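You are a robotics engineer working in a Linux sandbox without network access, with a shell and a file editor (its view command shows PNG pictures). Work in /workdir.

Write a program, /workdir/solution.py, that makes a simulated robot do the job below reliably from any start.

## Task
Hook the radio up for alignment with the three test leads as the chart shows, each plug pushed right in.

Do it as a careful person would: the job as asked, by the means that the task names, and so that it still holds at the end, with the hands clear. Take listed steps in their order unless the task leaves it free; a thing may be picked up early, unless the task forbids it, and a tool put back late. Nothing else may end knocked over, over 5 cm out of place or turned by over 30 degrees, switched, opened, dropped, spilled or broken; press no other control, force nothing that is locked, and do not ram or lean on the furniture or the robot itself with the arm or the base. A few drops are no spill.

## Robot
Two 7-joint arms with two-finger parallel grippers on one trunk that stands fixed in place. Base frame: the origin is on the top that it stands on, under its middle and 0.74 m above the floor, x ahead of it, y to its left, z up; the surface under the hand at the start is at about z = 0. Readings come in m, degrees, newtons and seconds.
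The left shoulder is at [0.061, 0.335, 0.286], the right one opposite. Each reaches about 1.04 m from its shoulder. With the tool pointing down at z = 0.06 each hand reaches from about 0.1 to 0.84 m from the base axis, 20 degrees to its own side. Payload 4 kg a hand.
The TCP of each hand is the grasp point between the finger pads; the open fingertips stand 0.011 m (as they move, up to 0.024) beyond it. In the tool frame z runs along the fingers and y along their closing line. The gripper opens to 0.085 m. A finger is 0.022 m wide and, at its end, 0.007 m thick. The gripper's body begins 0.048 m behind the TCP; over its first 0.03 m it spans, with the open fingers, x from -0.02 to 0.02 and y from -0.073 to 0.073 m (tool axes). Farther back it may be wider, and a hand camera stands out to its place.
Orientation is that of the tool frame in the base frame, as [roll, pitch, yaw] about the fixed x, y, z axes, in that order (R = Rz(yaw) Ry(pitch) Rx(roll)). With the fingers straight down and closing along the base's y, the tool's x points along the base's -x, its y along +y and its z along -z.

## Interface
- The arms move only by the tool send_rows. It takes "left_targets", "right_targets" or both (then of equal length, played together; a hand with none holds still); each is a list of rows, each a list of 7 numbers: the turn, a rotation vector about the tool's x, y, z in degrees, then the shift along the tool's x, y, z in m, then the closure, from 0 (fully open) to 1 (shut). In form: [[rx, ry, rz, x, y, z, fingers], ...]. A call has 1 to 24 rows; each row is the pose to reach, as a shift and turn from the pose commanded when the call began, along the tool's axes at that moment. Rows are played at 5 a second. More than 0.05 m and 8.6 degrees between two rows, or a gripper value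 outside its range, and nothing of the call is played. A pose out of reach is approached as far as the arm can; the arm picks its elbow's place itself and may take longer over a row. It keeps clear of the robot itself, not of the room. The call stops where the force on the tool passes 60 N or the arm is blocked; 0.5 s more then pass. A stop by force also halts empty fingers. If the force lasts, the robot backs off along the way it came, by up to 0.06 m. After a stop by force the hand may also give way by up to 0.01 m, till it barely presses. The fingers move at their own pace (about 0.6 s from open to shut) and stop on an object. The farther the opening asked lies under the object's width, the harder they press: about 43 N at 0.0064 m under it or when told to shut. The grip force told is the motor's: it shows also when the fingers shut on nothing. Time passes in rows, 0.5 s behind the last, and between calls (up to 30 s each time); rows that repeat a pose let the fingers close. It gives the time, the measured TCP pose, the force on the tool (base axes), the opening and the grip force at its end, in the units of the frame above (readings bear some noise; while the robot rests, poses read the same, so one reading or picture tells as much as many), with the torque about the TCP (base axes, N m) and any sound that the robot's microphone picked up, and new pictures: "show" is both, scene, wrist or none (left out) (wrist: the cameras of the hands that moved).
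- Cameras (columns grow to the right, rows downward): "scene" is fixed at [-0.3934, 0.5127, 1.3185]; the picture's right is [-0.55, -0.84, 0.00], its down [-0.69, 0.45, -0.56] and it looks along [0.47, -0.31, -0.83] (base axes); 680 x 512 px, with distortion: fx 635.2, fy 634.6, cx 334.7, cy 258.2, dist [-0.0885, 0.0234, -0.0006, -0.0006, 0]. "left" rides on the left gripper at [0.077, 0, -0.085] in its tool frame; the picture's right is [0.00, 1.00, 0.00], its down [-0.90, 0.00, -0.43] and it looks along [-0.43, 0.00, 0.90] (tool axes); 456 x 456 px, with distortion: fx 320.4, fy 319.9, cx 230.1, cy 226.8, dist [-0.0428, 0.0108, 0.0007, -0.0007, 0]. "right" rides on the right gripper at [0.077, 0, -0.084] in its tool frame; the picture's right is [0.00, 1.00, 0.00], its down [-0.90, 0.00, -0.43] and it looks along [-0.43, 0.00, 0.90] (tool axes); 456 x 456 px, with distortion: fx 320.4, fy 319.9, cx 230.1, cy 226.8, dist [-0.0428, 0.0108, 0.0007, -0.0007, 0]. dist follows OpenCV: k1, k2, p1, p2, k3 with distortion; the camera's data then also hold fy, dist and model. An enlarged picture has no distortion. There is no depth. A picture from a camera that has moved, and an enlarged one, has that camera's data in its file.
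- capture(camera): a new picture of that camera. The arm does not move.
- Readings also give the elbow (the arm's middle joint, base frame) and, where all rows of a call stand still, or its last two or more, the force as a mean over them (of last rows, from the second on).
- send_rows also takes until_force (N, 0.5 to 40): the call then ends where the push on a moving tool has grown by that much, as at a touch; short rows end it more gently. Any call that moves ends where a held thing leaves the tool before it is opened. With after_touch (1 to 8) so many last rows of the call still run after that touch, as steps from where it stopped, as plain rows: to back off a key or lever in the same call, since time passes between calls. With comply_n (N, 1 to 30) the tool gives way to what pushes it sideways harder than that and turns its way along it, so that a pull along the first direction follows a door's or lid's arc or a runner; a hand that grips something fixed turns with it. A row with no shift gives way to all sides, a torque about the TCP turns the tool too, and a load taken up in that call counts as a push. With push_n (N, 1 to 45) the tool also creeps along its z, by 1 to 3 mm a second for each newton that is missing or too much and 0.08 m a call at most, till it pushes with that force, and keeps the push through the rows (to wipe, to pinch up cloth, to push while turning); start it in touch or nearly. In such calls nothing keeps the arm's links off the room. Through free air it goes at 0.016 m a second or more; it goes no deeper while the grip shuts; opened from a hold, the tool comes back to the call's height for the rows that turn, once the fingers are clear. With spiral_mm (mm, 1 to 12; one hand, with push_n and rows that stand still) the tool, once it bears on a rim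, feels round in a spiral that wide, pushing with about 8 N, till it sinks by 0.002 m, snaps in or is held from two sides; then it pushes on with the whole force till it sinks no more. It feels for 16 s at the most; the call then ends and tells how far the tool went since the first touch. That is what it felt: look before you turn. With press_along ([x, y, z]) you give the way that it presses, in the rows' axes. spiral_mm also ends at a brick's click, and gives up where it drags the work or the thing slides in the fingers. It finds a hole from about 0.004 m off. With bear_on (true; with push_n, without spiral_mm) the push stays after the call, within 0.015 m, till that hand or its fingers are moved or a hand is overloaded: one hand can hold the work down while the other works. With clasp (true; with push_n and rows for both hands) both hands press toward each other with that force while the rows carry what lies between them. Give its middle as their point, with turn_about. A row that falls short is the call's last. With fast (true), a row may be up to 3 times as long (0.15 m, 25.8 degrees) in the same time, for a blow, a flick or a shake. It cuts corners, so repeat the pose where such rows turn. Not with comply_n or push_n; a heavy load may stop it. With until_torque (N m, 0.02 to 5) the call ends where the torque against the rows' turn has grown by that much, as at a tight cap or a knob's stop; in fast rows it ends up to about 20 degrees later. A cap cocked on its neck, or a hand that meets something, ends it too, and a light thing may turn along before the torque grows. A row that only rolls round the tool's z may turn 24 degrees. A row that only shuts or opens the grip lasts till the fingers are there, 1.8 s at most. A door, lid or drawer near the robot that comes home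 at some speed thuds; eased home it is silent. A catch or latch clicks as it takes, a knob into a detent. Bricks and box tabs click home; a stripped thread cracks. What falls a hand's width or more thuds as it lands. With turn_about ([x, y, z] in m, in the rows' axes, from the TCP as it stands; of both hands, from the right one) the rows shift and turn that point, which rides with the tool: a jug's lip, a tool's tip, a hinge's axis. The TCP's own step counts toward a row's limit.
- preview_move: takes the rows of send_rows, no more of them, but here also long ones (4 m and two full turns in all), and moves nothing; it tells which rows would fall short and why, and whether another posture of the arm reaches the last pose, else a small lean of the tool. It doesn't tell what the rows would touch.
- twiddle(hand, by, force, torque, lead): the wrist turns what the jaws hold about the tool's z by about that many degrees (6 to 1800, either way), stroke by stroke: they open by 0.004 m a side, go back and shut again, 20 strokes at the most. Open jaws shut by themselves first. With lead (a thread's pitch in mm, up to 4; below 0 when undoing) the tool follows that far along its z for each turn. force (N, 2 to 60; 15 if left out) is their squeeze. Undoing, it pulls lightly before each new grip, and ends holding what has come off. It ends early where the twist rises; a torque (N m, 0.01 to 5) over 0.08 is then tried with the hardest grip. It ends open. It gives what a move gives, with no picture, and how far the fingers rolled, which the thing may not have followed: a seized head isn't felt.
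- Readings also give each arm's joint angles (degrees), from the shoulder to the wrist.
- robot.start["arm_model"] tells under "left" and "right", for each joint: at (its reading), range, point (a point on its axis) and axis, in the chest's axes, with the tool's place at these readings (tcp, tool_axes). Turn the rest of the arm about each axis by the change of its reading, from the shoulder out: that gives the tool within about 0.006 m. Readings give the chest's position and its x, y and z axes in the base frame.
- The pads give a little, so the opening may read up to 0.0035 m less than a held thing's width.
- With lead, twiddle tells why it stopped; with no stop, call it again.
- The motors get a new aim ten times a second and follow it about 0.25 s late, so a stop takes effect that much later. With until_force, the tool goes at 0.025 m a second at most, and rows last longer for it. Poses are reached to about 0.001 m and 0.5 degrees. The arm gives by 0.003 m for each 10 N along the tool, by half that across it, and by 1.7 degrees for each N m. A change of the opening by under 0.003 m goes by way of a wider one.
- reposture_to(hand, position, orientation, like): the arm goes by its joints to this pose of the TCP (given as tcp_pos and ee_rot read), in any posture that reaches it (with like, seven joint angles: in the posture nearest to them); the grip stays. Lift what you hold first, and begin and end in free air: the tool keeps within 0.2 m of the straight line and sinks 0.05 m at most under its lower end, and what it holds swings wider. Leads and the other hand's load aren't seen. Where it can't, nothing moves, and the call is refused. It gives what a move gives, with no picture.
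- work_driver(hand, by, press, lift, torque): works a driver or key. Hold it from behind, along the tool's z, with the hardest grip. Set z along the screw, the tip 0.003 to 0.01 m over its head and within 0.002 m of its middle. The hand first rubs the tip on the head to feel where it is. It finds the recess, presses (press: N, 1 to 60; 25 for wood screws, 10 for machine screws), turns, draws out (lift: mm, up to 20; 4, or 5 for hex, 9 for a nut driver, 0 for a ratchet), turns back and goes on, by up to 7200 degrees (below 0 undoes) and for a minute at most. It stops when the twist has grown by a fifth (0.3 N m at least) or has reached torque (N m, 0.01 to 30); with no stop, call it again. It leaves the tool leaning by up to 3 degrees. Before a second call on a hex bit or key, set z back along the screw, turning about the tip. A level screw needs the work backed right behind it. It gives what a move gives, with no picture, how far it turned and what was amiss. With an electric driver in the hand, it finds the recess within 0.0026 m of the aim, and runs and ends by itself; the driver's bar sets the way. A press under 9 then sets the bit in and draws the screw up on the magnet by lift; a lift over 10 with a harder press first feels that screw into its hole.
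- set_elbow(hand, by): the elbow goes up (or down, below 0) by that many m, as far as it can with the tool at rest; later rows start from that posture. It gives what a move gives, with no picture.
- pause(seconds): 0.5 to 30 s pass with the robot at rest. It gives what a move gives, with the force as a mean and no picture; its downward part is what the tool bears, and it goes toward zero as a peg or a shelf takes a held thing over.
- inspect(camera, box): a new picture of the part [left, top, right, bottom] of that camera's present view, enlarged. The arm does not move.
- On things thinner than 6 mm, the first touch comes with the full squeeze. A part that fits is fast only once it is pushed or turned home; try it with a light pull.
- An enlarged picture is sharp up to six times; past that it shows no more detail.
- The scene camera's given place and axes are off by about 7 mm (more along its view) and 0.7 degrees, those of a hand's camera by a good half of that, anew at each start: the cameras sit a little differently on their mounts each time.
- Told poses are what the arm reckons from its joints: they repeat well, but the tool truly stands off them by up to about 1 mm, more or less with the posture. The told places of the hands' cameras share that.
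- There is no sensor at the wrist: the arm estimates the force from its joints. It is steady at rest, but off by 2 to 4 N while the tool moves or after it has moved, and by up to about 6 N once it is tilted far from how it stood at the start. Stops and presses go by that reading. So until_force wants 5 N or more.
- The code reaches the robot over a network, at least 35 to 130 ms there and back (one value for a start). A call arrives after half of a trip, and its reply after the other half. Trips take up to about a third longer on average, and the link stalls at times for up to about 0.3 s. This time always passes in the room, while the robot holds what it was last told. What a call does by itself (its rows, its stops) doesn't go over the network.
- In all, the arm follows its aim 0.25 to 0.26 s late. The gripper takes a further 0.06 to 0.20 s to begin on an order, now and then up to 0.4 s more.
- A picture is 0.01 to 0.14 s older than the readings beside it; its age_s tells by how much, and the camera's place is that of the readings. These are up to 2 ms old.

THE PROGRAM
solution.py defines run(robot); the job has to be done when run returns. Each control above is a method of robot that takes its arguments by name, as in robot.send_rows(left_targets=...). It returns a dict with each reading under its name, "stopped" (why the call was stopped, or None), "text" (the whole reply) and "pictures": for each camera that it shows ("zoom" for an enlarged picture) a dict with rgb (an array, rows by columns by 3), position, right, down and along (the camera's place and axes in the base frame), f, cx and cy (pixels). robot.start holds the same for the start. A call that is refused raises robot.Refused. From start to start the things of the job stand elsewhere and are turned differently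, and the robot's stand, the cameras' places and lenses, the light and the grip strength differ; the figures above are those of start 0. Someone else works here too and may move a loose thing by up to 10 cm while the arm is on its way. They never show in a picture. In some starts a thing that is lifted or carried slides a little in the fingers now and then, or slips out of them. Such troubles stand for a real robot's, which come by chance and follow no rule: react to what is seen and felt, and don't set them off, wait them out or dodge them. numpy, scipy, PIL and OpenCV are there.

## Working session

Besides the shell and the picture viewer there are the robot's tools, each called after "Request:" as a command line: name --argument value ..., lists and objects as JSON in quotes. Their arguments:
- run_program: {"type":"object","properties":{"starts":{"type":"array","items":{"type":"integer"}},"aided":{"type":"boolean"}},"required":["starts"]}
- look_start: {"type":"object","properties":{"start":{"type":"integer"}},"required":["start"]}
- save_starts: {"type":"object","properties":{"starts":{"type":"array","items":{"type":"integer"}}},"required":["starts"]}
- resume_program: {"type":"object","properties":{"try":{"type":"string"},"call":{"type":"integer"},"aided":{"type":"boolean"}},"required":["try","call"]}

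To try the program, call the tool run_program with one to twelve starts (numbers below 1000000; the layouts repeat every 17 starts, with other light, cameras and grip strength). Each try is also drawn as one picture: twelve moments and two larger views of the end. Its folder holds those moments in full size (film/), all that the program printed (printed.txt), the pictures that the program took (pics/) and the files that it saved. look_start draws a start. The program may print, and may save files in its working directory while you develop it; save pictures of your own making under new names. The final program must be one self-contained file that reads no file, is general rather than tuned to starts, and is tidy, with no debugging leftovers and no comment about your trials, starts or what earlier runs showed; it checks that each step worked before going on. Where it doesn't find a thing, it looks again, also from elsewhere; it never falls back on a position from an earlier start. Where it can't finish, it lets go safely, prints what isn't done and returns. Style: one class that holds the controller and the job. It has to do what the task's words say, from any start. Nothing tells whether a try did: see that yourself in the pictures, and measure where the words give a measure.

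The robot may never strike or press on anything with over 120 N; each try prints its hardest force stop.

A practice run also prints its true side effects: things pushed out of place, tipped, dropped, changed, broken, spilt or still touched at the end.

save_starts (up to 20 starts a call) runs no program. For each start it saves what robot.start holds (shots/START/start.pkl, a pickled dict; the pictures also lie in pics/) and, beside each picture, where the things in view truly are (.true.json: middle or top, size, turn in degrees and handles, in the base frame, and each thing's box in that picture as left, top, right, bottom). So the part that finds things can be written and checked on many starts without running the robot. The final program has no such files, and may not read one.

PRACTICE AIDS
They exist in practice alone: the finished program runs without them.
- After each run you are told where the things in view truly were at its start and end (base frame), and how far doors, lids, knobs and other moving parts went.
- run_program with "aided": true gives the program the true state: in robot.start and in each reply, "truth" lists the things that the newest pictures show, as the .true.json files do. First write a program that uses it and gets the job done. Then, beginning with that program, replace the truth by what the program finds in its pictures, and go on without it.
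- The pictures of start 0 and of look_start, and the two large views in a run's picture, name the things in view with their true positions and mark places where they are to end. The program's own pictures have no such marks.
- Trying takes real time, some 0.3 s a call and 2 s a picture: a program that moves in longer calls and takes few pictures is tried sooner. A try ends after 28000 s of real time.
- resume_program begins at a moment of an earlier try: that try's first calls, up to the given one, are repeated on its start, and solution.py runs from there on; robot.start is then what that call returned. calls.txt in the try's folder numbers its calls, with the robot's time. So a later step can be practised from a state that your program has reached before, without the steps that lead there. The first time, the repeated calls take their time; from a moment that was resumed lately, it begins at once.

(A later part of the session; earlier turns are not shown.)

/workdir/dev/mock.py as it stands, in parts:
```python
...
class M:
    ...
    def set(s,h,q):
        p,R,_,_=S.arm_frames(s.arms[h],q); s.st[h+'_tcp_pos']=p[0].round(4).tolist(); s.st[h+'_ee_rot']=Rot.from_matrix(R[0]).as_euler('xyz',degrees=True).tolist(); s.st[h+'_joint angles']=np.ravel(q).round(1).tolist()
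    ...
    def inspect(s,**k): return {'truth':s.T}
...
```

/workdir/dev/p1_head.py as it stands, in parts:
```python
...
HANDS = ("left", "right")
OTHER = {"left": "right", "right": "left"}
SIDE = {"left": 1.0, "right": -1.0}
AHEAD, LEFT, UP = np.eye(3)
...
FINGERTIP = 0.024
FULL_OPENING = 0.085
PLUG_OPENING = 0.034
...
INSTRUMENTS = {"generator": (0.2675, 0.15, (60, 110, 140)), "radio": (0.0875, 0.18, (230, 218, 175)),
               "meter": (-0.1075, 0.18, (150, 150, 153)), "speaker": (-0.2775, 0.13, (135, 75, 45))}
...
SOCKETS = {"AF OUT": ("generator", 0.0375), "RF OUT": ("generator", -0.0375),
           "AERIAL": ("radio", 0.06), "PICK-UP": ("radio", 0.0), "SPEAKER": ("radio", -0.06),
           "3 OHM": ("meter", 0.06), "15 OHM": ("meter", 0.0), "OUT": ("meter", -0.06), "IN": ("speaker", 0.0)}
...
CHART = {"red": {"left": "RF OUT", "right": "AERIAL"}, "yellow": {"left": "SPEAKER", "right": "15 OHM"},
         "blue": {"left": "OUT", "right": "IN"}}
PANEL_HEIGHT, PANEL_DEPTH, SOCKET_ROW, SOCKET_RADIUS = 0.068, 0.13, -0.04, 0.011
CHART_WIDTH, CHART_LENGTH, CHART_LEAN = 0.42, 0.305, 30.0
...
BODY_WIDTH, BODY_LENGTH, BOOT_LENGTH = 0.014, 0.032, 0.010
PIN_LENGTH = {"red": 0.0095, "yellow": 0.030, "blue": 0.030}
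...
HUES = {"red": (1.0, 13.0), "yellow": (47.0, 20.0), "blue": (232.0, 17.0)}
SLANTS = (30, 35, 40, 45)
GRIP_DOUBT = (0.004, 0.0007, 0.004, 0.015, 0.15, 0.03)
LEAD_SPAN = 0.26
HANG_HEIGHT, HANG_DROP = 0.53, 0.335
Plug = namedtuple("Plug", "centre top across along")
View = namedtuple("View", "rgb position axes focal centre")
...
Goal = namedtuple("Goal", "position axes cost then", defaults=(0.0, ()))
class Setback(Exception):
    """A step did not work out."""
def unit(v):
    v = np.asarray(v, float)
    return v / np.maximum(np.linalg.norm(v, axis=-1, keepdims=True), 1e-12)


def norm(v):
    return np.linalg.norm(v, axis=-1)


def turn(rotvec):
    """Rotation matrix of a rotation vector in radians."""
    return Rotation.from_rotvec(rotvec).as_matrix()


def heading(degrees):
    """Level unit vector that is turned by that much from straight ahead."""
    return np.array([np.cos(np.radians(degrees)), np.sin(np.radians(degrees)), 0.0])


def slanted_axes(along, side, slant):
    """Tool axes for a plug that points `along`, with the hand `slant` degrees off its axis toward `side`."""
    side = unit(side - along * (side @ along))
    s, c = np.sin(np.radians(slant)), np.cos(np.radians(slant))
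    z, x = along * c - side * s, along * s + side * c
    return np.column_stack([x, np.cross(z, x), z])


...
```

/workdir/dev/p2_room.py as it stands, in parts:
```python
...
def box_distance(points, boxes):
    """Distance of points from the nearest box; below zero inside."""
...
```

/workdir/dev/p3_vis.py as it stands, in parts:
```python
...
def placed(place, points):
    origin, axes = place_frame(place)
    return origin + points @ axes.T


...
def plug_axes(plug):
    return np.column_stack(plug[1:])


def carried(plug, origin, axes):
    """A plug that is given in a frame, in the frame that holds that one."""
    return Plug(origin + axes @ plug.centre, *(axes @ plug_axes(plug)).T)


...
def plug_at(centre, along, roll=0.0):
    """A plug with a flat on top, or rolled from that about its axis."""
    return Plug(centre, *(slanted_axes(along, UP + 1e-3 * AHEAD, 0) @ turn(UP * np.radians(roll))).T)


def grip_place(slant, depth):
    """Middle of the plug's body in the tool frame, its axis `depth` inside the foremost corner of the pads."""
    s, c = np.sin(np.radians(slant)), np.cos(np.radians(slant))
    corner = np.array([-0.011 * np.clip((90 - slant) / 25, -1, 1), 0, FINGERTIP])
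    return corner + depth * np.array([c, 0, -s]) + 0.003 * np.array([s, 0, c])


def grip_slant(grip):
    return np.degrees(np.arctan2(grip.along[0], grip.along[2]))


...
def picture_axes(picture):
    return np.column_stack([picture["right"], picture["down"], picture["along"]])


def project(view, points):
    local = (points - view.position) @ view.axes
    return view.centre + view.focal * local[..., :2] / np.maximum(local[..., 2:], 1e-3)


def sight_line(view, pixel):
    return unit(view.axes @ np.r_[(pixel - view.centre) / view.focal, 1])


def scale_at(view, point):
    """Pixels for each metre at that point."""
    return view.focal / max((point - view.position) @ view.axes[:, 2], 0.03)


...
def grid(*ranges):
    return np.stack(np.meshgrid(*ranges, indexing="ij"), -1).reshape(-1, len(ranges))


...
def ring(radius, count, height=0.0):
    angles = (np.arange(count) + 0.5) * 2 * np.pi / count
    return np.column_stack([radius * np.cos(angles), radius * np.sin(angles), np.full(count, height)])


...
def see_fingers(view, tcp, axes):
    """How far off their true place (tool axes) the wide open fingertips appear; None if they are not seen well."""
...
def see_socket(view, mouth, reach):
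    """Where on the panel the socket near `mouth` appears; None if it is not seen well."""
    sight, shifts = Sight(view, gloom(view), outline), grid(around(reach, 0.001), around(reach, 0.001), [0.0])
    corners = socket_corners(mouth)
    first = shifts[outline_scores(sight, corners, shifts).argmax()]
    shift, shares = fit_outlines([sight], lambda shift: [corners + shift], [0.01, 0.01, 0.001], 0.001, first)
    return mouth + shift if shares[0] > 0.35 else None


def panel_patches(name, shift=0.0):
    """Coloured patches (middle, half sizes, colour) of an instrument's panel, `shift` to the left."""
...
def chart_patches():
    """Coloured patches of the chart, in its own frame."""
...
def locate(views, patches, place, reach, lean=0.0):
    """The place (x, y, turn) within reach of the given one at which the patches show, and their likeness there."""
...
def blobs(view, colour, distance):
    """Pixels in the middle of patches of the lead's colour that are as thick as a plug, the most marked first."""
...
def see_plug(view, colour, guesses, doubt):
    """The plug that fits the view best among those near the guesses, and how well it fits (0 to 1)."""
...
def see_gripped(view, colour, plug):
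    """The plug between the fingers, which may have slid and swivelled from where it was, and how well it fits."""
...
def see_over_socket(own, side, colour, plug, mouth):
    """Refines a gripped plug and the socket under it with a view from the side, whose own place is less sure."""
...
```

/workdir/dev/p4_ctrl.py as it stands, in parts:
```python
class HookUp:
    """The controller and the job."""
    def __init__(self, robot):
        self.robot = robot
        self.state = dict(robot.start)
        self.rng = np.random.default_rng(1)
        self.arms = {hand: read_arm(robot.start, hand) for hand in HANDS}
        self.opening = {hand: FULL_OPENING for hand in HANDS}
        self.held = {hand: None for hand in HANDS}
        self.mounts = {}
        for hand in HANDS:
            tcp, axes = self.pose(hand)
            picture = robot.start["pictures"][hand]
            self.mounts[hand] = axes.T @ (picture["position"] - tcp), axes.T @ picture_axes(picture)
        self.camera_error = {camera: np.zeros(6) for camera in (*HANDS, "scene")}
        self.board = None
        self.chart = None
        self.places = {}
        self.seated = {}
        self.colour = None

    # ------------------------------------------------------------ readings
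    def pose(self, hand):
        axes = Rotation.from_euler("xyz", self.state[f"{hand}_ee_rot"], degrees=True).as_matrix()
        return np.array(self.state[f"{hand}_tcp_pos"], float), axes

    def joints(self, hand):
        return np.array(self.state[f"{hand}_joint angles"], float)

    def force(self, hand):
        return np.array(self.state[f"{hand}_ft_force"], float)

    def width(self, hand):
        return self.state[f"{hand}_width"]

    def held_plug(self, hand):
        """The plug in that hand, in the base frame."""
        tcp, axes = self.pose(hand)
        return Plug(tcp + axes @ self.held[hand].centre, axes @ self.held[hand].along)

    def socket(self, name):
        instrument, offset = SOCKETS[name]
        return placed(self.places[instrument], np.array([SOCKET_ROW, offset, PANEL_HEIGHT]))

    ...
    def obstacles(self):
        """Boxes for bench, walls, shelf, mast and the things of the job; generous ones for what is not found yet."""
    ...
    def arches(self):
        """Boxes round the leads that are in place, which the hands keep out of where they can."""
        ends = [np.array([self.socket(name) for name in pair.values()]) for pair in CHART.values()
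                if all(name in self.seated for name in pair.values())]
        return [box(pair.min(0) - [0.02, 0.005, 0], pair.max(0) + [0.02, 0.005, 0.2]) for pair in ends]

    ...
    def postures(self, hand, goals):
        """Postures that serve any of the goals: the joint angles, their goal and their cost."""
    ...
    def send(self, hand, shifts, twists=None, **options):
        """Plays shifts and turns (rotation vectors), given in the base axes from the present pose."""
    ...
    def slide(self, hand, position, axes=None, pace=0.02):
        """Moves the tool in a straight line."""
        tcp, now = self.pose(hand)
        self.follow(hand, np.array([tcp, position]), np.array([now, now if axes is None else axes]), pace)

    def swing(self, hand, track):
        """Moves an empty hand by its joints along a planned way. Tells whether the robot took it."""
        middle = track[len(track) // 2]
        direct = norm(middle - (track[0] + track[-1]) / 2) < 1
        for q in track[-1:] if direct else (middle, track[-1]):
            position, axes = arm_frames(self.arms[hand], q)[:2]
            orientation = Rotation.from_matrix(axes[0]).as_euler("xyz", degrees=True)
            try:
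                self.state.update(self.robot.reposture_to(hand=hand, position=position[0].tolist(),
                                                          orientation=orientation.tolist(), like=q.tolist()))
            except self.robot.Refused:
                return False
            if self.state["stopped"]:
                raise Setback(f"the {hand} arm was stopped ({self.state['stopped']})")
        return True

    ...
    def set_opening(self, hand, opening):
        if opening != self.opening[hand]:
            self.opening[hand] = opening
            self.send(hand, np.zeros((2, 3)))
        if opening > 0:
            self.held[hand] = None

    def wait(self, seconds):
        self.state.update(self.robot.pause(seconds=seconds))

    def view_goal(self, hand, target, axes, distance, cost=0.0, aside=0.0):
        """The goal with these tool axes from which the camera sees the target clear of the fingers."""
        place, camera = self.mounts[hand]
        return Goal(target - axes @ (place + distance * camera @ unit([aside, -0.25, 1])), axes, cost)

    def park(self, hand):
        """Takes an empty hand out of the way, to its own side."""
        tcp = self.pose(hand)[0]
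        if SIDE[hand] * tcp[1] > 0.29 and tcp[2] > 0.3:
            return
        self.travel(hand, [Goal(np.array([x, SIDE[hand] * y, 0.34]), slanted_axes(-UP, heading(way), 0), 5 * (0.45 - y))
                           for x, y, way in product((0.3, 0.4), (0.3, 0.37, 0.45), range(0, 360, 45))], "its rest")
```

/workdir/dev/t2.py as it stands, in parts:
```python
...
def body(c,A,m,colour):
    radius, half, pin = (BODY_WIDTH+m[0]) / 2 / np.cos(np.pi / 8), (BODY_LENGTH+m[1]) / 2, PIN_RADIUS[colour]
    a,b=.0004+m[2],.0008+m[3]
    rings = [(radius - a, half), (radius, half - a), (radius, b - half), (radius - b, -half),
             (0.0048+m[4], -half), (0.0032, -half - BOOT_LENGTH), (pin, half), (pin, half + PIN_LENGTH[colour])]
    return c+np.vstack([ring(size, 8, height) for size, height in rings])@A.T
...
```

```bash
cd /workdir && cp dev/p4_ctrl.py dev/p4_old.py && cp dev/p6_job.py dev/p6_old.py && python3 - <<'E'
s=open('dev/p4_ctrl.py').read()
s=s.replace('''        self.camera_error = {camera: np.zeros(6) for camera in (*HANDS, "scene")}
''','')
s=s.replace('''        self.seated = {}
        self.colour = None
''','''        self.seated = set()
        self.colour = None
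        self.last_seen = {}
''')
s=s.replace('''        tcp, axes = self.pose(hand)
        return Plug(tcp + axes @ self.held[hand].centre, axes @ self.held[hand].along)
''','''        return carried(self.held[hand], *self.pose(hand))

    def note_held(self, hand, plug):
        """Notes how a plug, given in the base frame, sits in that hand."""
        tcp, axes = self.pose(hand)
        self.held[hand] = carried(plug, -axes.T @ tcp, axes.T)
''')
s=s.replace('''    def swing(self''','''    def feel(self, hand, position):
        """Moves the tool slowly in a straight line that ends at a touch. Returns how far it stayed from the place."""
        way = position - self.pose(hand)[0]
        count = int(np.clip(norm(way) / 0.004, 2, 24))
        self.send(hand, np.outer(np.arange(1, count + 1) / count, way), until_force=12)
        return norm(position - self.pose(hand)[0])

    def swing(self''')
open('dev/p4_ctrl.py','w').write(s)
v=open('dev/p3_vis.py').read()
v=v.replace("return mouth + shift if shares[0] > 0.35 else None","return mouth + shift if shares[0] > 0.3 else None")
open('dev/p3_vis.py','w').write(v)
h=open('dev/p1_head.py').read()
h=h.replace("SLANTS = (30, 35, 40, 45)","SLANTS, STEEP_SLANTS = (30, 35, 40, 45), (60, 75, 90, 110, 130)").replace("LEAD_SPAN =","LYING_DOUBT = (0.0001, 0.01, 0.01, 0.2, 0.003, 0.05)\nFREE_DOUBT = (0.015, 0.015, 0.015, 0.1, 0.1, 0.3)\nLEAD_SPAN =")
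open('dev/p1_head.py','w').write(h)
E
cat > dev/p5_see.py <<'E'

    # ------------------------------------------------------------ looking

    def look(self, hand, target=None, span=0.11):
        """A view from the hand's camera: all that it sees, or enlarged to about `span` round the target."""
        tcp, axes = self.pose(hand)
        place, camera = self.mounts[hand]
        lens = self.robot.start["pictures"][hand]
        view = View(None, tcp + axes @ place, axes @ camera, lens["f"], np.array([lens["cx"], lens["cy"]]))
        size = side = len(lens["rgb"])
        left = top = 0
        if target is not None:
            side = int(np.clip(span * scale_at(view, target), size / 6, size))
            left, top = np.clip(project(view, target) - side / 2, 0, size - side).astype(int).tolist()
        picture = self.robot.inspect(camera=hand, box=[left, top, left + side, top + side])["pictures"]["zoom"]
        return View(np.float32(picture["rgb"]), view.position, picture_axes(picture), picture["f"],
                    np.array([picture["cx"], picture["cy"]]))

    def survey(self):
        """Finds how each camera truly sits on its hand, then the row of instruments and the chart."""
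        row = [patch for name, (shift, _, _) in INSTRUMENTS.items() for patch in panel_patches(name, shift)]
        views, checked = [], set()
        for x, y, way in ((0.24, 0.18, 180), (0.28, 0.3, 150), (0.18, 0.22, 100), (0.3, 0.18, 180)):
            for hand in HANDS:
                target = np.array([x, SIDE[hand] * y, PANEL_HEIGHT])
                self.travel(hand, [self.view_goal(hand, target, slanted_axes(-UP, heading(SIDE[hand] * (way - less)), lean),
                                                  0.42, less / 20) for less, lean in product((0, 15, 30), (5, 15))],
                            "look over the bench")
                view, (place, camera) = self.look(hand), self.mounts[hand]
                error = see_fingers(view, *self.pose(hand))
                if error is not None:
                    checked.add(hand)
                    self.mounts[hand] = place - error, camera
                    views.append(view._replace(position=view.position - self.pose(hand)[1] @ error))
            if len(checked) < len(HANDS):
                continue
            board, match = locate(views, row, np.array([0.27, 0, 0]), (0.135, 0.27, 15))
            if match < 0.6:
                continue
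            self.board = board
            self.places = {name: np.r_[placed(board, shift * LEFT)[:2], board[2]]
                           for name, (shift, _, _) in INSTRUMENTS.items()}
            chart, match = locate(views, chart_patches(), np.r_[placed(board, 0.16 * AHEAD)[:2], board[2]],
                                  (0.09, 0.3, 21), CHART_LEAN)
            if match > 0.55:
                self.chart = chart
                return
        if self.board is None:
            raise Setback("the instruments are not found")

    def follow_instrument(self, hand, name):
        """Checks that the instrument of that socket still stands where it did, and notes its new place if not."""
        instrument = SOCKETS[name][0]
        views, patches, place = [self.look(hand)], panel_patches(instrument), self.places[instrument]
        if locate(views, patches, place, (0, 0, 0))[1] < 0.4:
            place, match = locate(views, patches, place, (0.12, 0.12, 30))
            if match > 0.7:
                self.places[instrument] = place

    def rest_place(self, start, line):
        """Where the middle of a plug that comes along a line meets the bench or what stands on it."""
        points = start + np.outer(np.arange(0.05, 1.2, 0.0005), line)
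        return points[np.argmax(box_distance(points, self.obstacles()) < BODY_WIDTH / 2 + 0.00025)]

    def resting_plug(self, view, line):
        """The loose plug on that line of sight, whether it lies flat or askew; None if there is none."""
        spot = self.rest_place(view.position, line)
        plug, fit = see_plug(view, self.colour, [plug_at(spot, heading(way)) for way in range(0, 360, 10)], LYING_DOUBT)
        if fit < 0.72:
            guesses = [plug_at(spot + depth * line, heading(way) * np.cos(dip) - UP * np.sin(dip)) for depth, dip, way
                       in product((-0.03, 0.01), (-0.4, 0.0, 0.4, 0.8, 1.25), range(0, 360, 15))]
            askew, better = see_plug(view, self.colour, guesses, FREE_DOUBT)
            if better > fit + 0.1 and box_distance(askew.centre, self.obstacles()) > 0.002:
                plug, fit = askew, better
        seated = any(norm(plug.centre - self.socket(name)) < 0.025 and plug.along[2] < -0.8 for name in self.seated)
        return plug if fit > 0.45 and not seated else None

    def search(self):
        """Looks over the bench from one place after another, and yields the loose plugs of the lead seen from each."""
        spots = [placed(self.board, np.array([x, side * y, 0.0])) for x, y in ((0.03, 0.48), (-0.05, 0.2), (0.2, 0.45))
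                 for side in ((1, -1) if self.socket(CHART[self.colour]["left"])[1] > self.board[1] else (-1, 1))]
        spots.append(placed(self.board, -0.08 * AHEAD))
        if self.colour in self.last_seen:
            spots.insert(0, self.last_seen[self.colour] * [1, 1, 0])
        for spot in spots:
            hand = "left" if spot[1] > 0 else "right"
            self.park(OTHER[hand])
            self.set_opening(hand, FULL_OPENING)
            self.travel(hand, [self.view_goal(hand, spot, slanted_axes(-UP, heading(way), lean), 0.45,
                                              abs(lean + 15) / 10 + 3 * abs(aside) + self.rng.random() / 2, aside)
                               for way, lean, aside in product(range(0, 360, 30), (-15, 0, 15), (-0.25, 0, 0.25))],
                        f"look for the {self.colour} lead")
            view, plugs = self.look(hand), []
            for pixel in blobs(view, self.colour, 0.42)[:6]:
                line = sight_line(view, pixel)
                plug = self.resting_plug(self.look(hand, self.rest_place(view.position, line)), line)
                if plug is not None and all(norm(plug.centre - known.centre) > 0.01 for known in plugs):
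                    plugs.append(plug)
                if len(plugs) == len(self.empty_sockets()):
                    break
            if plugs:
                self.last_seen[self.colour] = plugs[0].centre
                yield plugs

    def nearest_line(self, view, target):
        """The line of sight to the patch of the lead's colour that is nearest to the target."""
        pixels = blobs(view, self.colour, (target - view.position) @ view.axes[:, 2])
        if not pixels:
            raise Setback(f"the {self.colour} plug is not where it was expected")
        return sight_line(view, min(pixels, key=lambda pixel: norm(pixel - project(view, target))))

    def look_again(self, hand, plug):
        """The resting plug as the hand sees it from close by."""
        view = self.look(hand, plug.centre)
        plug = self.resting_plug(view, self.nearest_line(view, plug.centre))
        if plug is None:
            raise Setback(f"the {self.colour} plug is not where it was")
        return plug

    def hanging_plug(self, hand, target, span):
        """The plug that hangs near the target, once it has stopped swinging."""
        track = []
        for pause in (0.5, 1.6, 2.9) * 7:
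            view = self.look(hand, target, span)
            line, distance = self.nearest_line(view, target), norm(target - view.position)
            plug, fit = see_plug(view, self.colour, [plug_at(view.position + share * distance * line, -UP, roll)
                                                     for share, roll in product(np.linspace(0.8, 1.25, 7), (0, 15, 30))],
                                 FREE_DOUBT)
            track = [*track[-1:], plug.centre] if fit > 0.4 else []
            if len(track) == 2:
                target, sway = np.mean(track, 0), track[1] - track[0]
                if norm(np.cross(sway, line)) < 0.0015 and norm(sway) < 0.004:
                    return plug._replace(centre=target)
            self.wait(pause)
        raise Setback(f"the hanging {self.colour} plug does not come to rest")

    def sight_plug(self, hand, name):
        """Notes how the plug sits in the hand. Returns the socket's mouth as that hand sees it, or None."""
        plug = self.held_plug(hand)
        target = (plug.centre + self.socket(name)) / 2 + 0.01 * UP
        own = self.look(hand, target)
        plug, fit = see_gripped(own, self.colour, plug)
        mouth = see_socket(own, self.socket(name), 0.012)
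        if fit < 0.3 or mouth is None:
            return None
        plug, mouth = see_over_socket(own, self.look(OTHER[hand], target), self.colour, plug, mouth)
        self.note_held(hand, plug)
        return mouth
E
cat > dev/p6_job.py <<'E'

    # ------------------------------------------------------------ taking a lead

    def empty_sockets(self):
        """The sockets that still wait for a plug of the lead, by the side that they are on."""
        return {side: name for side, name in CHART[self.colour].items() if name not in self.seated}

    def anchor(self, hand):
        """Where the other end of the lead is held or plugged in; None if it is loose."""
        if self.held[OTHER[hand]] is not None:
            return self.held_plug(OTHER[hand]).centre
        for name in CHART[self.colour].values():
            if name in self.seated:
                return self.socket(name) + UP * BODY_LENGTH / 2
        return None

    def has_body(self, hand):
        return 0.0105 < self.width(hand) < 0.0165

    def grips_well(self, hand):
        """Looks how the plug sits in the fingers now, and tells whether it can be pushed in like that."""
        if not self.has_body(hand):
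            return False
        plug = self.held_plug(hand)
        plug, fit = see_gripped(self.look(hand, plug.centre, 0.09), self.colour, plug)
        if fit < 0.3:
            return False
        self.note_held(hand, plug)
        grip = self.held[hand]
        return 12 < grip_slant(grip) < 52 and (grip.centre - grip_place(grip_slant(grip), 0)) @ grip.top > 0.001

    def close_on(self, hand, plug):
        """Shuts the fingers on the plug and checks by their opening that they have its body."""
        self.set_opening(hand, 0.0)
        if not self.has_body(hand):
            self.let_go(hand)
            raise Setback(f"the {hand} hand missed the {self.colour} plug")
        tcp, axes = self.pose(hand)
        along = unit(plug.along @ axes * [1, 0, 1])
        self.held[hand] = Plug((plug.centre - tcp) @ axes * [1, 0, 1], np.cross(LEFT, along), LEFT, along)

    def let_go(self, hand):
        """Opens the fingers and draws the hand back."""
        self.set_opening(hand, PLUG_OPENING)
        tcp, axes = self.pose(hand)
        self.slide(hand, tcp - 0.06 * axes[:, 2])

    def grasp_goals(self, plug, slants):
        """Goals just over a resting plug, from which the fingertips come down to a grip with these slants."""
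        goals = []
        floor = plug.centre[2] - box_distance(plug.centre, self.obstacles())
        lying = abs(plug.along[2]) < 0.35
        top = plug_at(plug.centre, plug.along).top
        rolls, skews = ((0,), (0, -12, 12)) if lying else (range(-180, 180, 30), (0,))
        for slant, roll, skew in product(slants, rolls, skews):
            along = turn(UP * np.radians(skew)) @ plug.along
            axes = slanted_axes(along, turn(along * np.radians(roll)) @ top, slant)
            grip = plug.centre - axes @ grip_place(slant, 0.0062)
            lowest = grip[2] + axes[2, 2] * FINGERTIP - abs(axes[2, 0]) * 0.011
            if lying:
                grip[2] += np.clip(floor + 0.0008 - lowest, -0.003, 0.0)
            back = unit(UP - axes[:, 2])
            cost = abs(slant - 35) / 10 + abs(skew) / 6 + abs(roll) / 90 * (1 - abs(plug.along[2]))
            goals.append(Goal(grip + 0.05 * back, axes, cost, (grip, grip + 0.05 * back + 0.03 * UP)))
        return goals

    def choose_plug(self):
        """The hand, the plug and the slants for the best grip on a loose plug of the lead."""
        for plugs in self.search():
            middle = np.mean([plug.centre for plug in plugs], 0)
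            for slants in (SLANTS, SLANTS + STEEP_SLANTS):
                options = []
                for plug, hand in product(plugs, HANDS):
                    if SIDE[hand] * plug.centre[1] > -0.3:
                        self.set_opening(hand, PLUG_OPENING)
                        cost = self.postures(hand, self.grasp_goals(plug, slants))[2].min(initial=np.inf)
                        cost -= 5 * SIDE[hand] * np.clip(plug.centre[1], -0.2, 0.2)
                        keeps_bend = SIDE[hand] * (middle - plug.centre) @ plug.across > 0
                        options.append((cost - keeps_bend, hand, plug))
                cost, hand, plug = min(options, key=lambda option: option[0])
                if np.isfinite(cost):
                    return hand, plug, slants
        raise Setback(f"no {self.colour} plug is found where a hand can grip it")

    def pick_up(self):
        """Finds a loose plug of the lead and takes it off whatever it lies on."""
        hand, plug, slants = self.choose_plug()
        self.park(OTHER[hand])
        for _ in range(4):
            goal = self.travel(hand, self.grasp_goals(plug, slants), f"the {self.colour} plug")
            before, plug = plug, self.look_again(hand, plug)
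            if norm(plug.centre - before.centre) < 0.008 and plug.along @ before.along > 0.99:
                break
        else:
            raise Setback(f"the {self.colour} plug does not stay in place")
        shift = plug.centre - before.centre
        if self.feel(hand, goal.then[0] + shift) > 0.004:
            self.slide(hand, goal.position)
            raise Setback(f"something is in the way of the grip on the {self.colour} plug")
        self.close_on(hand, plug)
        self.slide(hand, goal.then[1] + shift, pace=0.015)

    def falls_on_arm(self):
        """Whether the lead's slack would come to lie against an arm's column if it fell toward the robot."""
        ends = [self.socket(name) - 0.1 * AHEAD for name in CHART[self.colour].values()]
        return any(norm((end - arm["point"][0])[:2]) < 0.085 for end in ends for arm in self.arms.values())

    def hang(self, hand):
        """Lifts the held plug until the other one hangs free, and brings that over the instruments."""
        def goals_over(spots, ways):
            return [Goal(np.array([*spot, HANG_HEIGHT]) + 0.04 * heading(way), slanted_axes(-UP, heading(way), lean),
                         cost + abs(lean - 20) / 40) for (spot, cost), way, lean in product(spots, ways, (5, 20, 35))]

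        self.park(OTHER[hand])
        here = self.held_plug(hand).centre
        if here[2] < HANG_HEIGHT - 0.1:
            spots = [np.array([x, here[1] + y]) for x, y in product((0.2, 0.26, 0.32), (-0.1, -0.05, 0, 0.05, 0.1))]
            self.travel(hand, goals_over([(spot, 15 * norm(spot - here[:2])) for spot in spots],
                                         SIDE[hand] * np.arange(30, 300, 40)), "lift the lead")
        target = np.clip(self.socket(CHART[self.colour][OTHER[hand]])[1], -0.14, 0.14)
        spots = []
        for x, y in product((0.22, 0.26, 0.3), (-0.1, -0.05, 0, 0.05, 0.1)):
            room = box_distance(np.array([x, target + y, HANG_HEIGHT - HANG_DROP]), self.arches())
            spots.append(((x, target + y), 12 * abs(y) + 10 * abs(x - 0.26) + 60 * max(0.08 - room, 0)))
        ways = np.arange(140, 190, 15) if self.falls_on_arm() else np.arange(30, 130, 30)
        self.travel(hand, goals_over(spots, SIDE[hand] * ways), "offer the lead")

    def hand_over(self, giver):
        """Lets the other hand take the plug that hangs from the giver's."""
        hand = OTHER[giver]
        self.hang(giver)
        self.set_opening(hand, 0.06)
        tcp, axes = self.pose(giver)
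        target = tcp - 0.04 * unit(axes[:, 0] * [1, 1, 0]) - HANG_DROP * UP
        self.travel(hand, [self.view_goal(hand, target, slanted_axes(-UP, heading(SIDE[hand] * way), lean), 0.27,
                                          abs(way - 50) / 50 + abs(lean - 40) / 20)
                           for way, lean in product(range(-15, 120, 15), (30, 40, 50))], "watch the hanging plug")
        self.wait(12)
        plug, goals = self.hanging_plug(hand, target, 0.24), []
        for way in range(-30, 140, 15):
            axes = slanted_axes(plug.along, heading(SIDE[hand] * way), 35)
            grip = plug.centre - axes @ grip_place(35, 0.0105)
            goals.append(Goal(grip - 0.05 * axes[:, 2], axes, abs(way - 50) / 60, (grip,)))
        goal = self.travel(hand, goals, "the hanging plug")
        plug = self.hanging_plug(hand, plug.centre, 0.11)
        self.slide(hand, plug.centre - goal.axes @ grip_place(35, 0.0105), pace=0.012)
        self.close_on(hand, plug)
        if self.falls_on_arm():
            self.drape(giver)

    def drape(self, hand):
        """Lowers the held plug with its cable leaving ahead, so that the slack falls away from the robot."""
        anchor = self.anchor(hand)
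        self.travel(hand, [Goal(np.array([x, anchor[1] + SIDE[hand] * y, 0.27]),
                                slanted_axes(-UP, heading(SIDE[hand] * way), lean), abs(way - 160) / 40 + 10 * y)
                           for x, y, way, lean in product((0.2, 0.24), (0.1, 0.14, 0.18), (130, 145, 160, 175), (-10, 5))],
                    "lay out the slack")

    def lay_down(self, hand):
        """Puts the held plug down where it can be taken with a good grip again, and lets go."""
        here, anchor, grip = self.held_plug(hand).centre, self.anchor(hand), self.held[hand]
        if anchor is None:
            spots = placed(self.board, grid((-0.03, 0.05), SIDE[hand] * np.array([0.42, 0.5]), [0.0]))
        else:
            spots = anchor + grid((-0.08, 0.025, 0.06), (-0.15, -0.1, -0.05, 0.05, 0.1, 0.15), [0.0])
        rests = [self.rest_place(np.r_[spot[:2], 0.2], -UP) for spot in spots]
        plugs = [plug_at(rest, heading(way)) for rest, way in product(rests, range(90, 271, 45))]
        plugs = [plug for plug in plugs if np.ptp(box_distance(plug.centre + ring(0.02, 8), self.obstacles())) < 0.001]
        _, which, _ = self.postures(hand, [self.grasp_goals(plug._replace(centre=plug.centre + 0.003 * UP), (35,))[0]
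                                           for plug in plugs])
        goals = []
        for plug in (plugs[k] for k in set(which)):
            axes = plug_axes(plug) @ plug_axes(grip).T
            down = plug.centre - axes @ grip.centre + 0.008 * UP
            goals.append(Goal(down + 0.04 * UP, axes, 5 * norm(plug.centre - here), (down,)))
        self.feel(hand, self.travel(hand, goals, "lay the plug down").then[0] - 0.007 * UP)
        self.last_seen[self.colour] = self.pose(hand)[0]
        self.let_go(hand)

    # ------------------------------------------------------------ plugging in

    def socket_goals(self, hand, name, favourite):
        """Goals that hold the plug upright just over the socket, the hand leaning the favourite way if it can."""
        grip, goals = self.held[hand], []
        for way in range(-60, 170, 10):
            axes = slanted_axes(-UP, heading(SIDE[hand] * way), grip_slant(grip))
            home = self.socket(name) + UP * BODY_LENGTH / 2 - axes @ grip.centre
            over = home + UP * (PIN_LENGTH[self.colour] + 0.02)
            home[2] = max(home[2], PANEL_HEIGHT + 0.001 - axes[2] @ [0.011, 0, FINGERTIP])
            goals.append(Goal(over, axes, abs(way - favourite) / 40, (home, home - 0.06 * axes[:, 2])))
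        return goals

    def stand_by(self, hand, name):
        """Brings the hand to its own side of the socket, from where its camera sees the other hand's plug go in."""
        target, anchor = self.socket(name) + 0.02 * UP, self.anchor(hand)
        goals = []
        for way, lean, distance, aside in product(range(0, 100, 15), (25, 35), (0.26, 0.3, 0.35), (-0.25, 0.25)):
            goal = self.view_goal(hand, target, slanted_axes(-UP, heading(SIDE[hand] * way), lean), distance,
                                  abs(way - 50) / 40 + 5 * distance, aside)
            slack = self.held[hand] is None or norm(goal.position - anchor) < LEAD_SPAN
            if slack and SIDE[hand] * (goal.position - target)[1] > 0.08:
                goals.append(goal)
        self.travel(hand, goals, f"watch {name}")

    def set_over(self, hand, place):
        """Holds the plug upright with the tip of its pin at that place."""
        for _ in range(4):
            plug, (tcp, axes) = self.held_plug(hand), self.pose(hand)
            tip = plug.centre + (BODY_LENGTH / 2 + PIN_LENGTH[self.colour]) * plug.along
            if norm((tip - place) * [1, 1, 0.4]) < 0.0007 and plug.along[2] < -0.9998:
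                break
            righting = turn(np.cross(plug.along, -UP))
            self.slide(hand, place + righting @ (tcp - tip), righting @ axes, 0.006)

    def push_home(self, hand, mouth):
        """Pushes the plug straight down. Tells whether its pin entered, and whether it snapped."""
        start, rest = self.pose(hand)[0], self.force(hand)[2]
        depth = self.held_plug(hand).centre[2] - BODY_LENGTH / 2 - mouth[2]
        gap = depth - PIN_LENGTH[self.colour]
        sent, sunk, snapped = 0.0, 0.0, False
        step = max(gap, -0.002) + 0.005
        while step > 0.0005 and sent < depth + 0.02:
            count = int(np.ceil(step / 0.0015))
            reply = self.send(hand, -UP * step * np.minimum(np.arange(1, count + 3) / count, 1)[:, None])
            snapped |= "snap" in reply["text"]
            sent += step
            sunk, push = start[2] - self.pose(hand)[0][2], self.force(hand)[2] - rest
            if reply["stopped"] or (sunk < gap + 0.002 and push > 9 and not snapped):
                break
            step = min(0.015, max(depth - sunk - 0.002, 0) + 0.0003 * (24 - push)) if push < 21 else 0
        entered = snapped or sunk > gap + 0.003
        self.send(hand, UP * np.linspace(0, max(sent - sunk, 0) if entered else sent, 5)[1:, None])
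        return entered, snapped

    def seat(self, hand, mouth, snapped):
        """Lets go of a plug that has entered and looks whether it is right in; pushes it further if it is not."""
        home = mouth + UP * BODY_LENGTH / 2
        for _ in range(3):
            plug = self.held_plug(hand)
            self.set_opening(hand, PLUG_OPENING)
            guesses = [plug._replace(centre=home + height * UP) for height in (0, 0.02)]
            plug, fit = see_plug(self.look(hand, home, 0.09), self.colour, guesses, (0.001, 0.002, 0.01, 0.03, 0.03, 0.1))
            if (plug.centre[2] - home[2] < (0.003 if snapped else 0.0012)) if fit > 0.35 else snapped:
                return True
            if fit < 0.35:
                break
            self.slide(hand, plug.centre - self.pose(hand)[1] @ grip_place(35, 0.009) + 0.003 * UP, pace=0.006)
            self.close_on(hand, plug)
            snapped |= self.push_home(hand, mouth)[1]
        return False

    def plug_in(self, hand, name, favourite):
        """Sets the held plug over the socket by sight, pushes it home and lets go."""
        self.stand_by(OTHER[hand], name)
        self.follow_instrument(OTHER[hand], name)
        self.travel(hand, self.socket_goals(hand, name, favourite), name)
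        mouth = self.sight_plug(hand, name)
        for offset in (0, 0, 0.0025, -0.0025, 0.005, -0.005) if mouth is not None else ():
            self.set_over(hand, mouth + 0.007 * UP)
            seen = self.sight_plug(hand, name)
            mouth = mouth if seen is None else seen
            self.set_over(hand, mouth + 0.005 * UP + offset * self.held_plug(hand).top)
            entered, snapped = self.push_home(hand, mouth)
            if entered:
                if self.seat(hand, mouth, snapped):
                    self.seated.add(name)
                self.let_go(hand)
                return
        self.slide(hand, self.pose(hand)[0] + 0.08 * UP)
        raise Setback(f"the {self.colour} plug does not go into {name}")

    # ------------------------------------------------------------ the job

    def holders(self):
        """The hands that have hold of the lead, the lower one first. A hand that has lost it is opened."""
        for hand in HANDS:
            if self.held[hand] is not None:
                self.last_seen[self.colour] = self.pose(hand)[0]
                if not self.has_body(hand):
                    self.wait(1)
                if self.width(hand) < 0.0015:
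                    self.set_opening(hand, PLUG_OPENING)
        return sorted((hand for hand in HANDS if self.held[hand] is not None), key=lambda hand: self.pose(hand)[0][2])

    def next_step(self, setbacks):
        """Does what the lead needs next, whatever state the steps before have left it in."""
        holders, empty = self.holders(), self.empty_sockets()
        if not holders:
            return self.pick_up()
        if len(holders) < len(empty):
            return self.hand_over(holders[0])
        for hand in holders:
            if not self.grips_well(hand):
                return self.let_go(hand) if len(holders) == 2 else self.lay_down(hand)
        hand = holders[0]
        return self.plug_in(hand, empty.get(hand) or empty[OTHER[hand]], (55, 20, 85)[setbacks % 3])

    def connect(self, colour):
        """Works on one lead until both its plugs are in; puts it down if that does not come about."""
        self.colour, setbacks = colour, 0
        for _ in range(20):
            if not self.empty_sockets() or setbacks > 6:
                break
            try:
                self.next_step(setbacks)
            except Setback as setback:
                setbacks += 1
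                print(f"Setback: {setback}.")
        for hand in self.holders():
            try:
                self.lay_down(hand)
            except Setback:
                self.set_opening(hand, FULL_OPENING)

    def run(self):
        try:
            self.survey()
            for colour in ("red", "blue", "yellow") * 2:
                self.connect(colour)
            for hand in HANDS:
                self.park(hand)
        except Setback as setback:
            print(f"Stopped: {setback}.")
        missing = [f"{colour} plug in {name}" for colour, ends in CHART.items() for name in ends.values()
                   if name not in self.seated]
        print("Not done: " + ", ".join(missing) if missing else "All six plugs are in.")


def run(robot):
    HookUp(robot).run()
E
cat > dev/debug.py <<'E'


import builtins, pickle, time
def log(*a):
    with open('log.txt','a') as f: builtins.print(*a,file=f)
def print(*a): log(*a); builtins.print(*a)
np.set_printoptions(suppress=True,precision=3,linewidth=200)
def _wrap(name,show):
    f=globals()[name]
    def g(*a,**k):
        r=f(*a,**k); log('     ',name,show(r,*a)); return r
    globals()[name]=g
_mm=lambda v:(v*1000).round(1)
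_wrap('see_fingers',lambda r,*a:r if r is None else _mm(r))
_wrap('locate',lambda r,*a:f'{r[0]} {r[1]:.2f}')
_wrap('see_plug',lambda r,*a:f'{_mm(r[0].centre)} {r[0].along.round(2)} {r[1]:.2f}')
_wrap('see_gripped',lambda r,v,c,p:f'{_mm((r[0].centre-p.centre)@plug_axes(p))} sw {np.degrees(r[0].along@p.top):.1f} {r[1]:.2f}')
_wrap('see_socket',lambda r,v,m,*a:r if r is None else _mm(r-m))
_wrap('see_over_socket',lambda r,o,s,c,p,m:f'd {_mm((r[0].centre-p.centre)@plug_axes(p))} sw {np.degrees(r[0].along@p.top):.1f} tip {_mm((r[0].centre+r[0].along*(.016+PIN_LENGTH[c])-r[1])@plug_axes(p))}')
class Spy:
    def __init__(s,r): s.r=r; s.n=0; s.start=r.start; s.Refused=r.Refused; s.truth=None
    def __getattr__(s,k):
        def f(**a):
            s.n+=1
            try: rep=getattr(s.r,k)(**a)
            except s.Refused as e: log('   ! refused',k,str(e)[:150]); raise
            if k=='inspect': s.truth=rep.get('truth')
            elif 'heard' in rep['text'] or rep['stopped']: log('   !',s.n,rep['time'],rep['stopped'],rep.get('heard'),rep['left_width'],rep['right_width'])
            return rep
        return f
class Debug(HookUp):
    def look(s,hand,target=None,span=.11):
        import sys
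        v=super().look(hand,target,span); tag=sys._getframe(1).f_code.co_name
        pickle.dump(dict(view=tuple(v._replace(rgb=np.uint8(v.rgb))),truth=s.robot.truth,cam=hand,colour=s.colour,places=s.places,board=s.board,chart=s.chart,mounts=s.mounts,seated=s.seated,opening=s.opening,held={h:None if g is None else tuple(g) for h,g in s.held.items()},target=target,st={k:v for k,v in s.state.items() if k.startswith(('left','right','time'))}),open(f'd{s.robot.n:03d}_{tag}_{hand}.pkl','wb'))
        log('    look',s.robot.n,tag,hand,[(t['centre'],t['tilt']) for t in s.robot.truth or [] if t['name']==f'{s.colour} plug'] if target is not None else '')
        return v
    def travel(s,hand,goals,what):
        t=time.process_time(); n=s.robot.n; g=super().travel(hand,goals,what); A=s.pose(hand)[1]
        log(f"  #{n} {s.state['time']} {hand} {what} {s.pose(hand)[0]} way {SIDE[hand]*np.degrees(np.arctan2(A[1,0],A[0,0])):.0f} q {s.joints(hand).round().astype(int)} w {s.width(hand)} cpu {time.process_time()-t:.1f}"); return g
    def push_home(s,hand,mouth):
        r=super().push_home(hand,mouth); log('   push',bool(r[0]),r[1],_mm(s.held_plug(hand).centre-mouth)); return r
    def feel(s,hand,p):
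        r=super().feel(hand,p); log('   feel',_mm(s.pose(hand)[0]-p),s.force(hand)); return r
    def note_held(s,hand,plug):
        super().note_held(hand,plug); g=s.held[hand]; log('      held',hand,f'slant {grip_slant(g):.1f}',_mm((g.centre-grip_place(grip_slant(g),0))@plug_axes(g)))
    def next_step(s,k):
        log(f' STEP after call {s.robot.n}',s.colour); pickle.dump({k:getattr(s,k) for k in ('opening','mounts','board','chart','places','seated','colour','last_seen')}|{'held':{h:None if g is None else tuple(g) for h,g in s.held.items()}},open(f's{s.robot.n:03d}.pkl','wb'))
        return super().next_step(k)
def run(robot):
    Debug(Spy(robot)).run()
E
cat > dev/build.sh <<'E'
#!/bin/bash
cd /workdir/dev; cat p1_head.py p2_room.py p3_vis.py p4_ctrl.py p5_see.py p6_job.py "$@" > ../solution.py; python3 -m pyflakes ../solution.py 2>/dev/null; python3 -c "import ast;ast.parse(open('/workdir/solution.py').read())"; wc -l ../solution.py
E
chmod +x dev/build.sh; dev/build.sh debug.py; cat dev/mock.py
```

```text
1387 ../solution.py
import sys,pickle,json,numpy as np; sys.path.insert(0,'.')
import solution as S
from solution import *
Rot=Rotation
class M:
    class Refused(Exception): pass
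    def __init__(s,i):
        s.start=pickle.load(open(f'shots/{i%17}/start.pkl','rb')); s.arms={h:S.read_arm(s.start,h) for h in S.HANDS}; s.st=dict(s.start)
        th={}
        for c in ['scene','left','right']:
            for t in json.load(open(f'shots/{i%17}/pics/000_{c}.true.json'))['things']: th[(t['name'],tuple(t['centre']))]=t
        s.T=list(th.values()); s.st['text']='snap'
    def set(s,h,q):
        p,R,_,_=S.arm_frames(s.arms[h],q); s.st[h+'_tcp_pos']=p[0].round(4).tolist(); s.st[h+'_ee_rot']=Rot.from_matrix(R[0]).as_euler('xyz',degrees=True).tolist(); s.st[h+'_joint angles']=np.ravel(q).round(1).tolist()
    def send_rows(s,**k):
        for h in S.HANDS:
            if h+'_targets' in k:
                r=np.array(k[h+'_targets']); q=np.array(s.st[h+'_joint angles']); p,R,_,_=S.arm_frames(s.arms[h],q)
                d=np.diff(np.vstack([np.zeros(7),r]),axis=0); assert len(r)<=24 and norm(d[:,3:6]).max()<.05 and norm(d[:,:3]).max()<8.6,(len(r),norm(d[:,3:6]).max(),norm(d[:,:3]).max())
                T,ok=S.arm_follow(s.arms[h],q,(p+r[:,3:6]@R[0].T)[None],(R[0]@Rot.from_rotvec(r[:,:3],degrees=True).as_matrix())[None]); s.set(h,T[0,-1]); s.st[h+'_width']=max(.014,.085*(1-r[-1,6])); s.st['time']=round(s.st['time']+len(r)/5+.6,1)
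                if joint_room(s.arms[h],T).min()<1: print('   LIMIT')
        return s.st
    def reposture_to(s,hand,position,orientation,like): print('   (reposture)'); s.set(hand,np.array(like)); return s.st
    def inspect(s,**k): return {'truth':s.T}
    def pause(s,**k): return s.st
class K(Aided):
    def look_again(s,h,p): return p
    def plugs(s,T):
        H=[h for h in HANDS if s.held[h] is not None]
        if not H: return super().plugs(T)
        P=[s.held_plug(h) for h in H]; tcp,axes=s.pose(H[0])
        return P+[Plug(tcp-.04*unit(axes[:,0]*[1,1,0])-UP*HANG_DROP,-UP)]
    def push_home(s,h,gap):
        s.slide(h,s.pose(h)[0]-UP*(gap+PIN_LENGTH[s.colour])); return True,True
for i in map(int,sys.argv[1:]):
    print('=== start',i); k=K(M(i))
    try: k.run()
    except Setback as e: print('FAIL',e)
    print('=== seated',len(k.seated))
```

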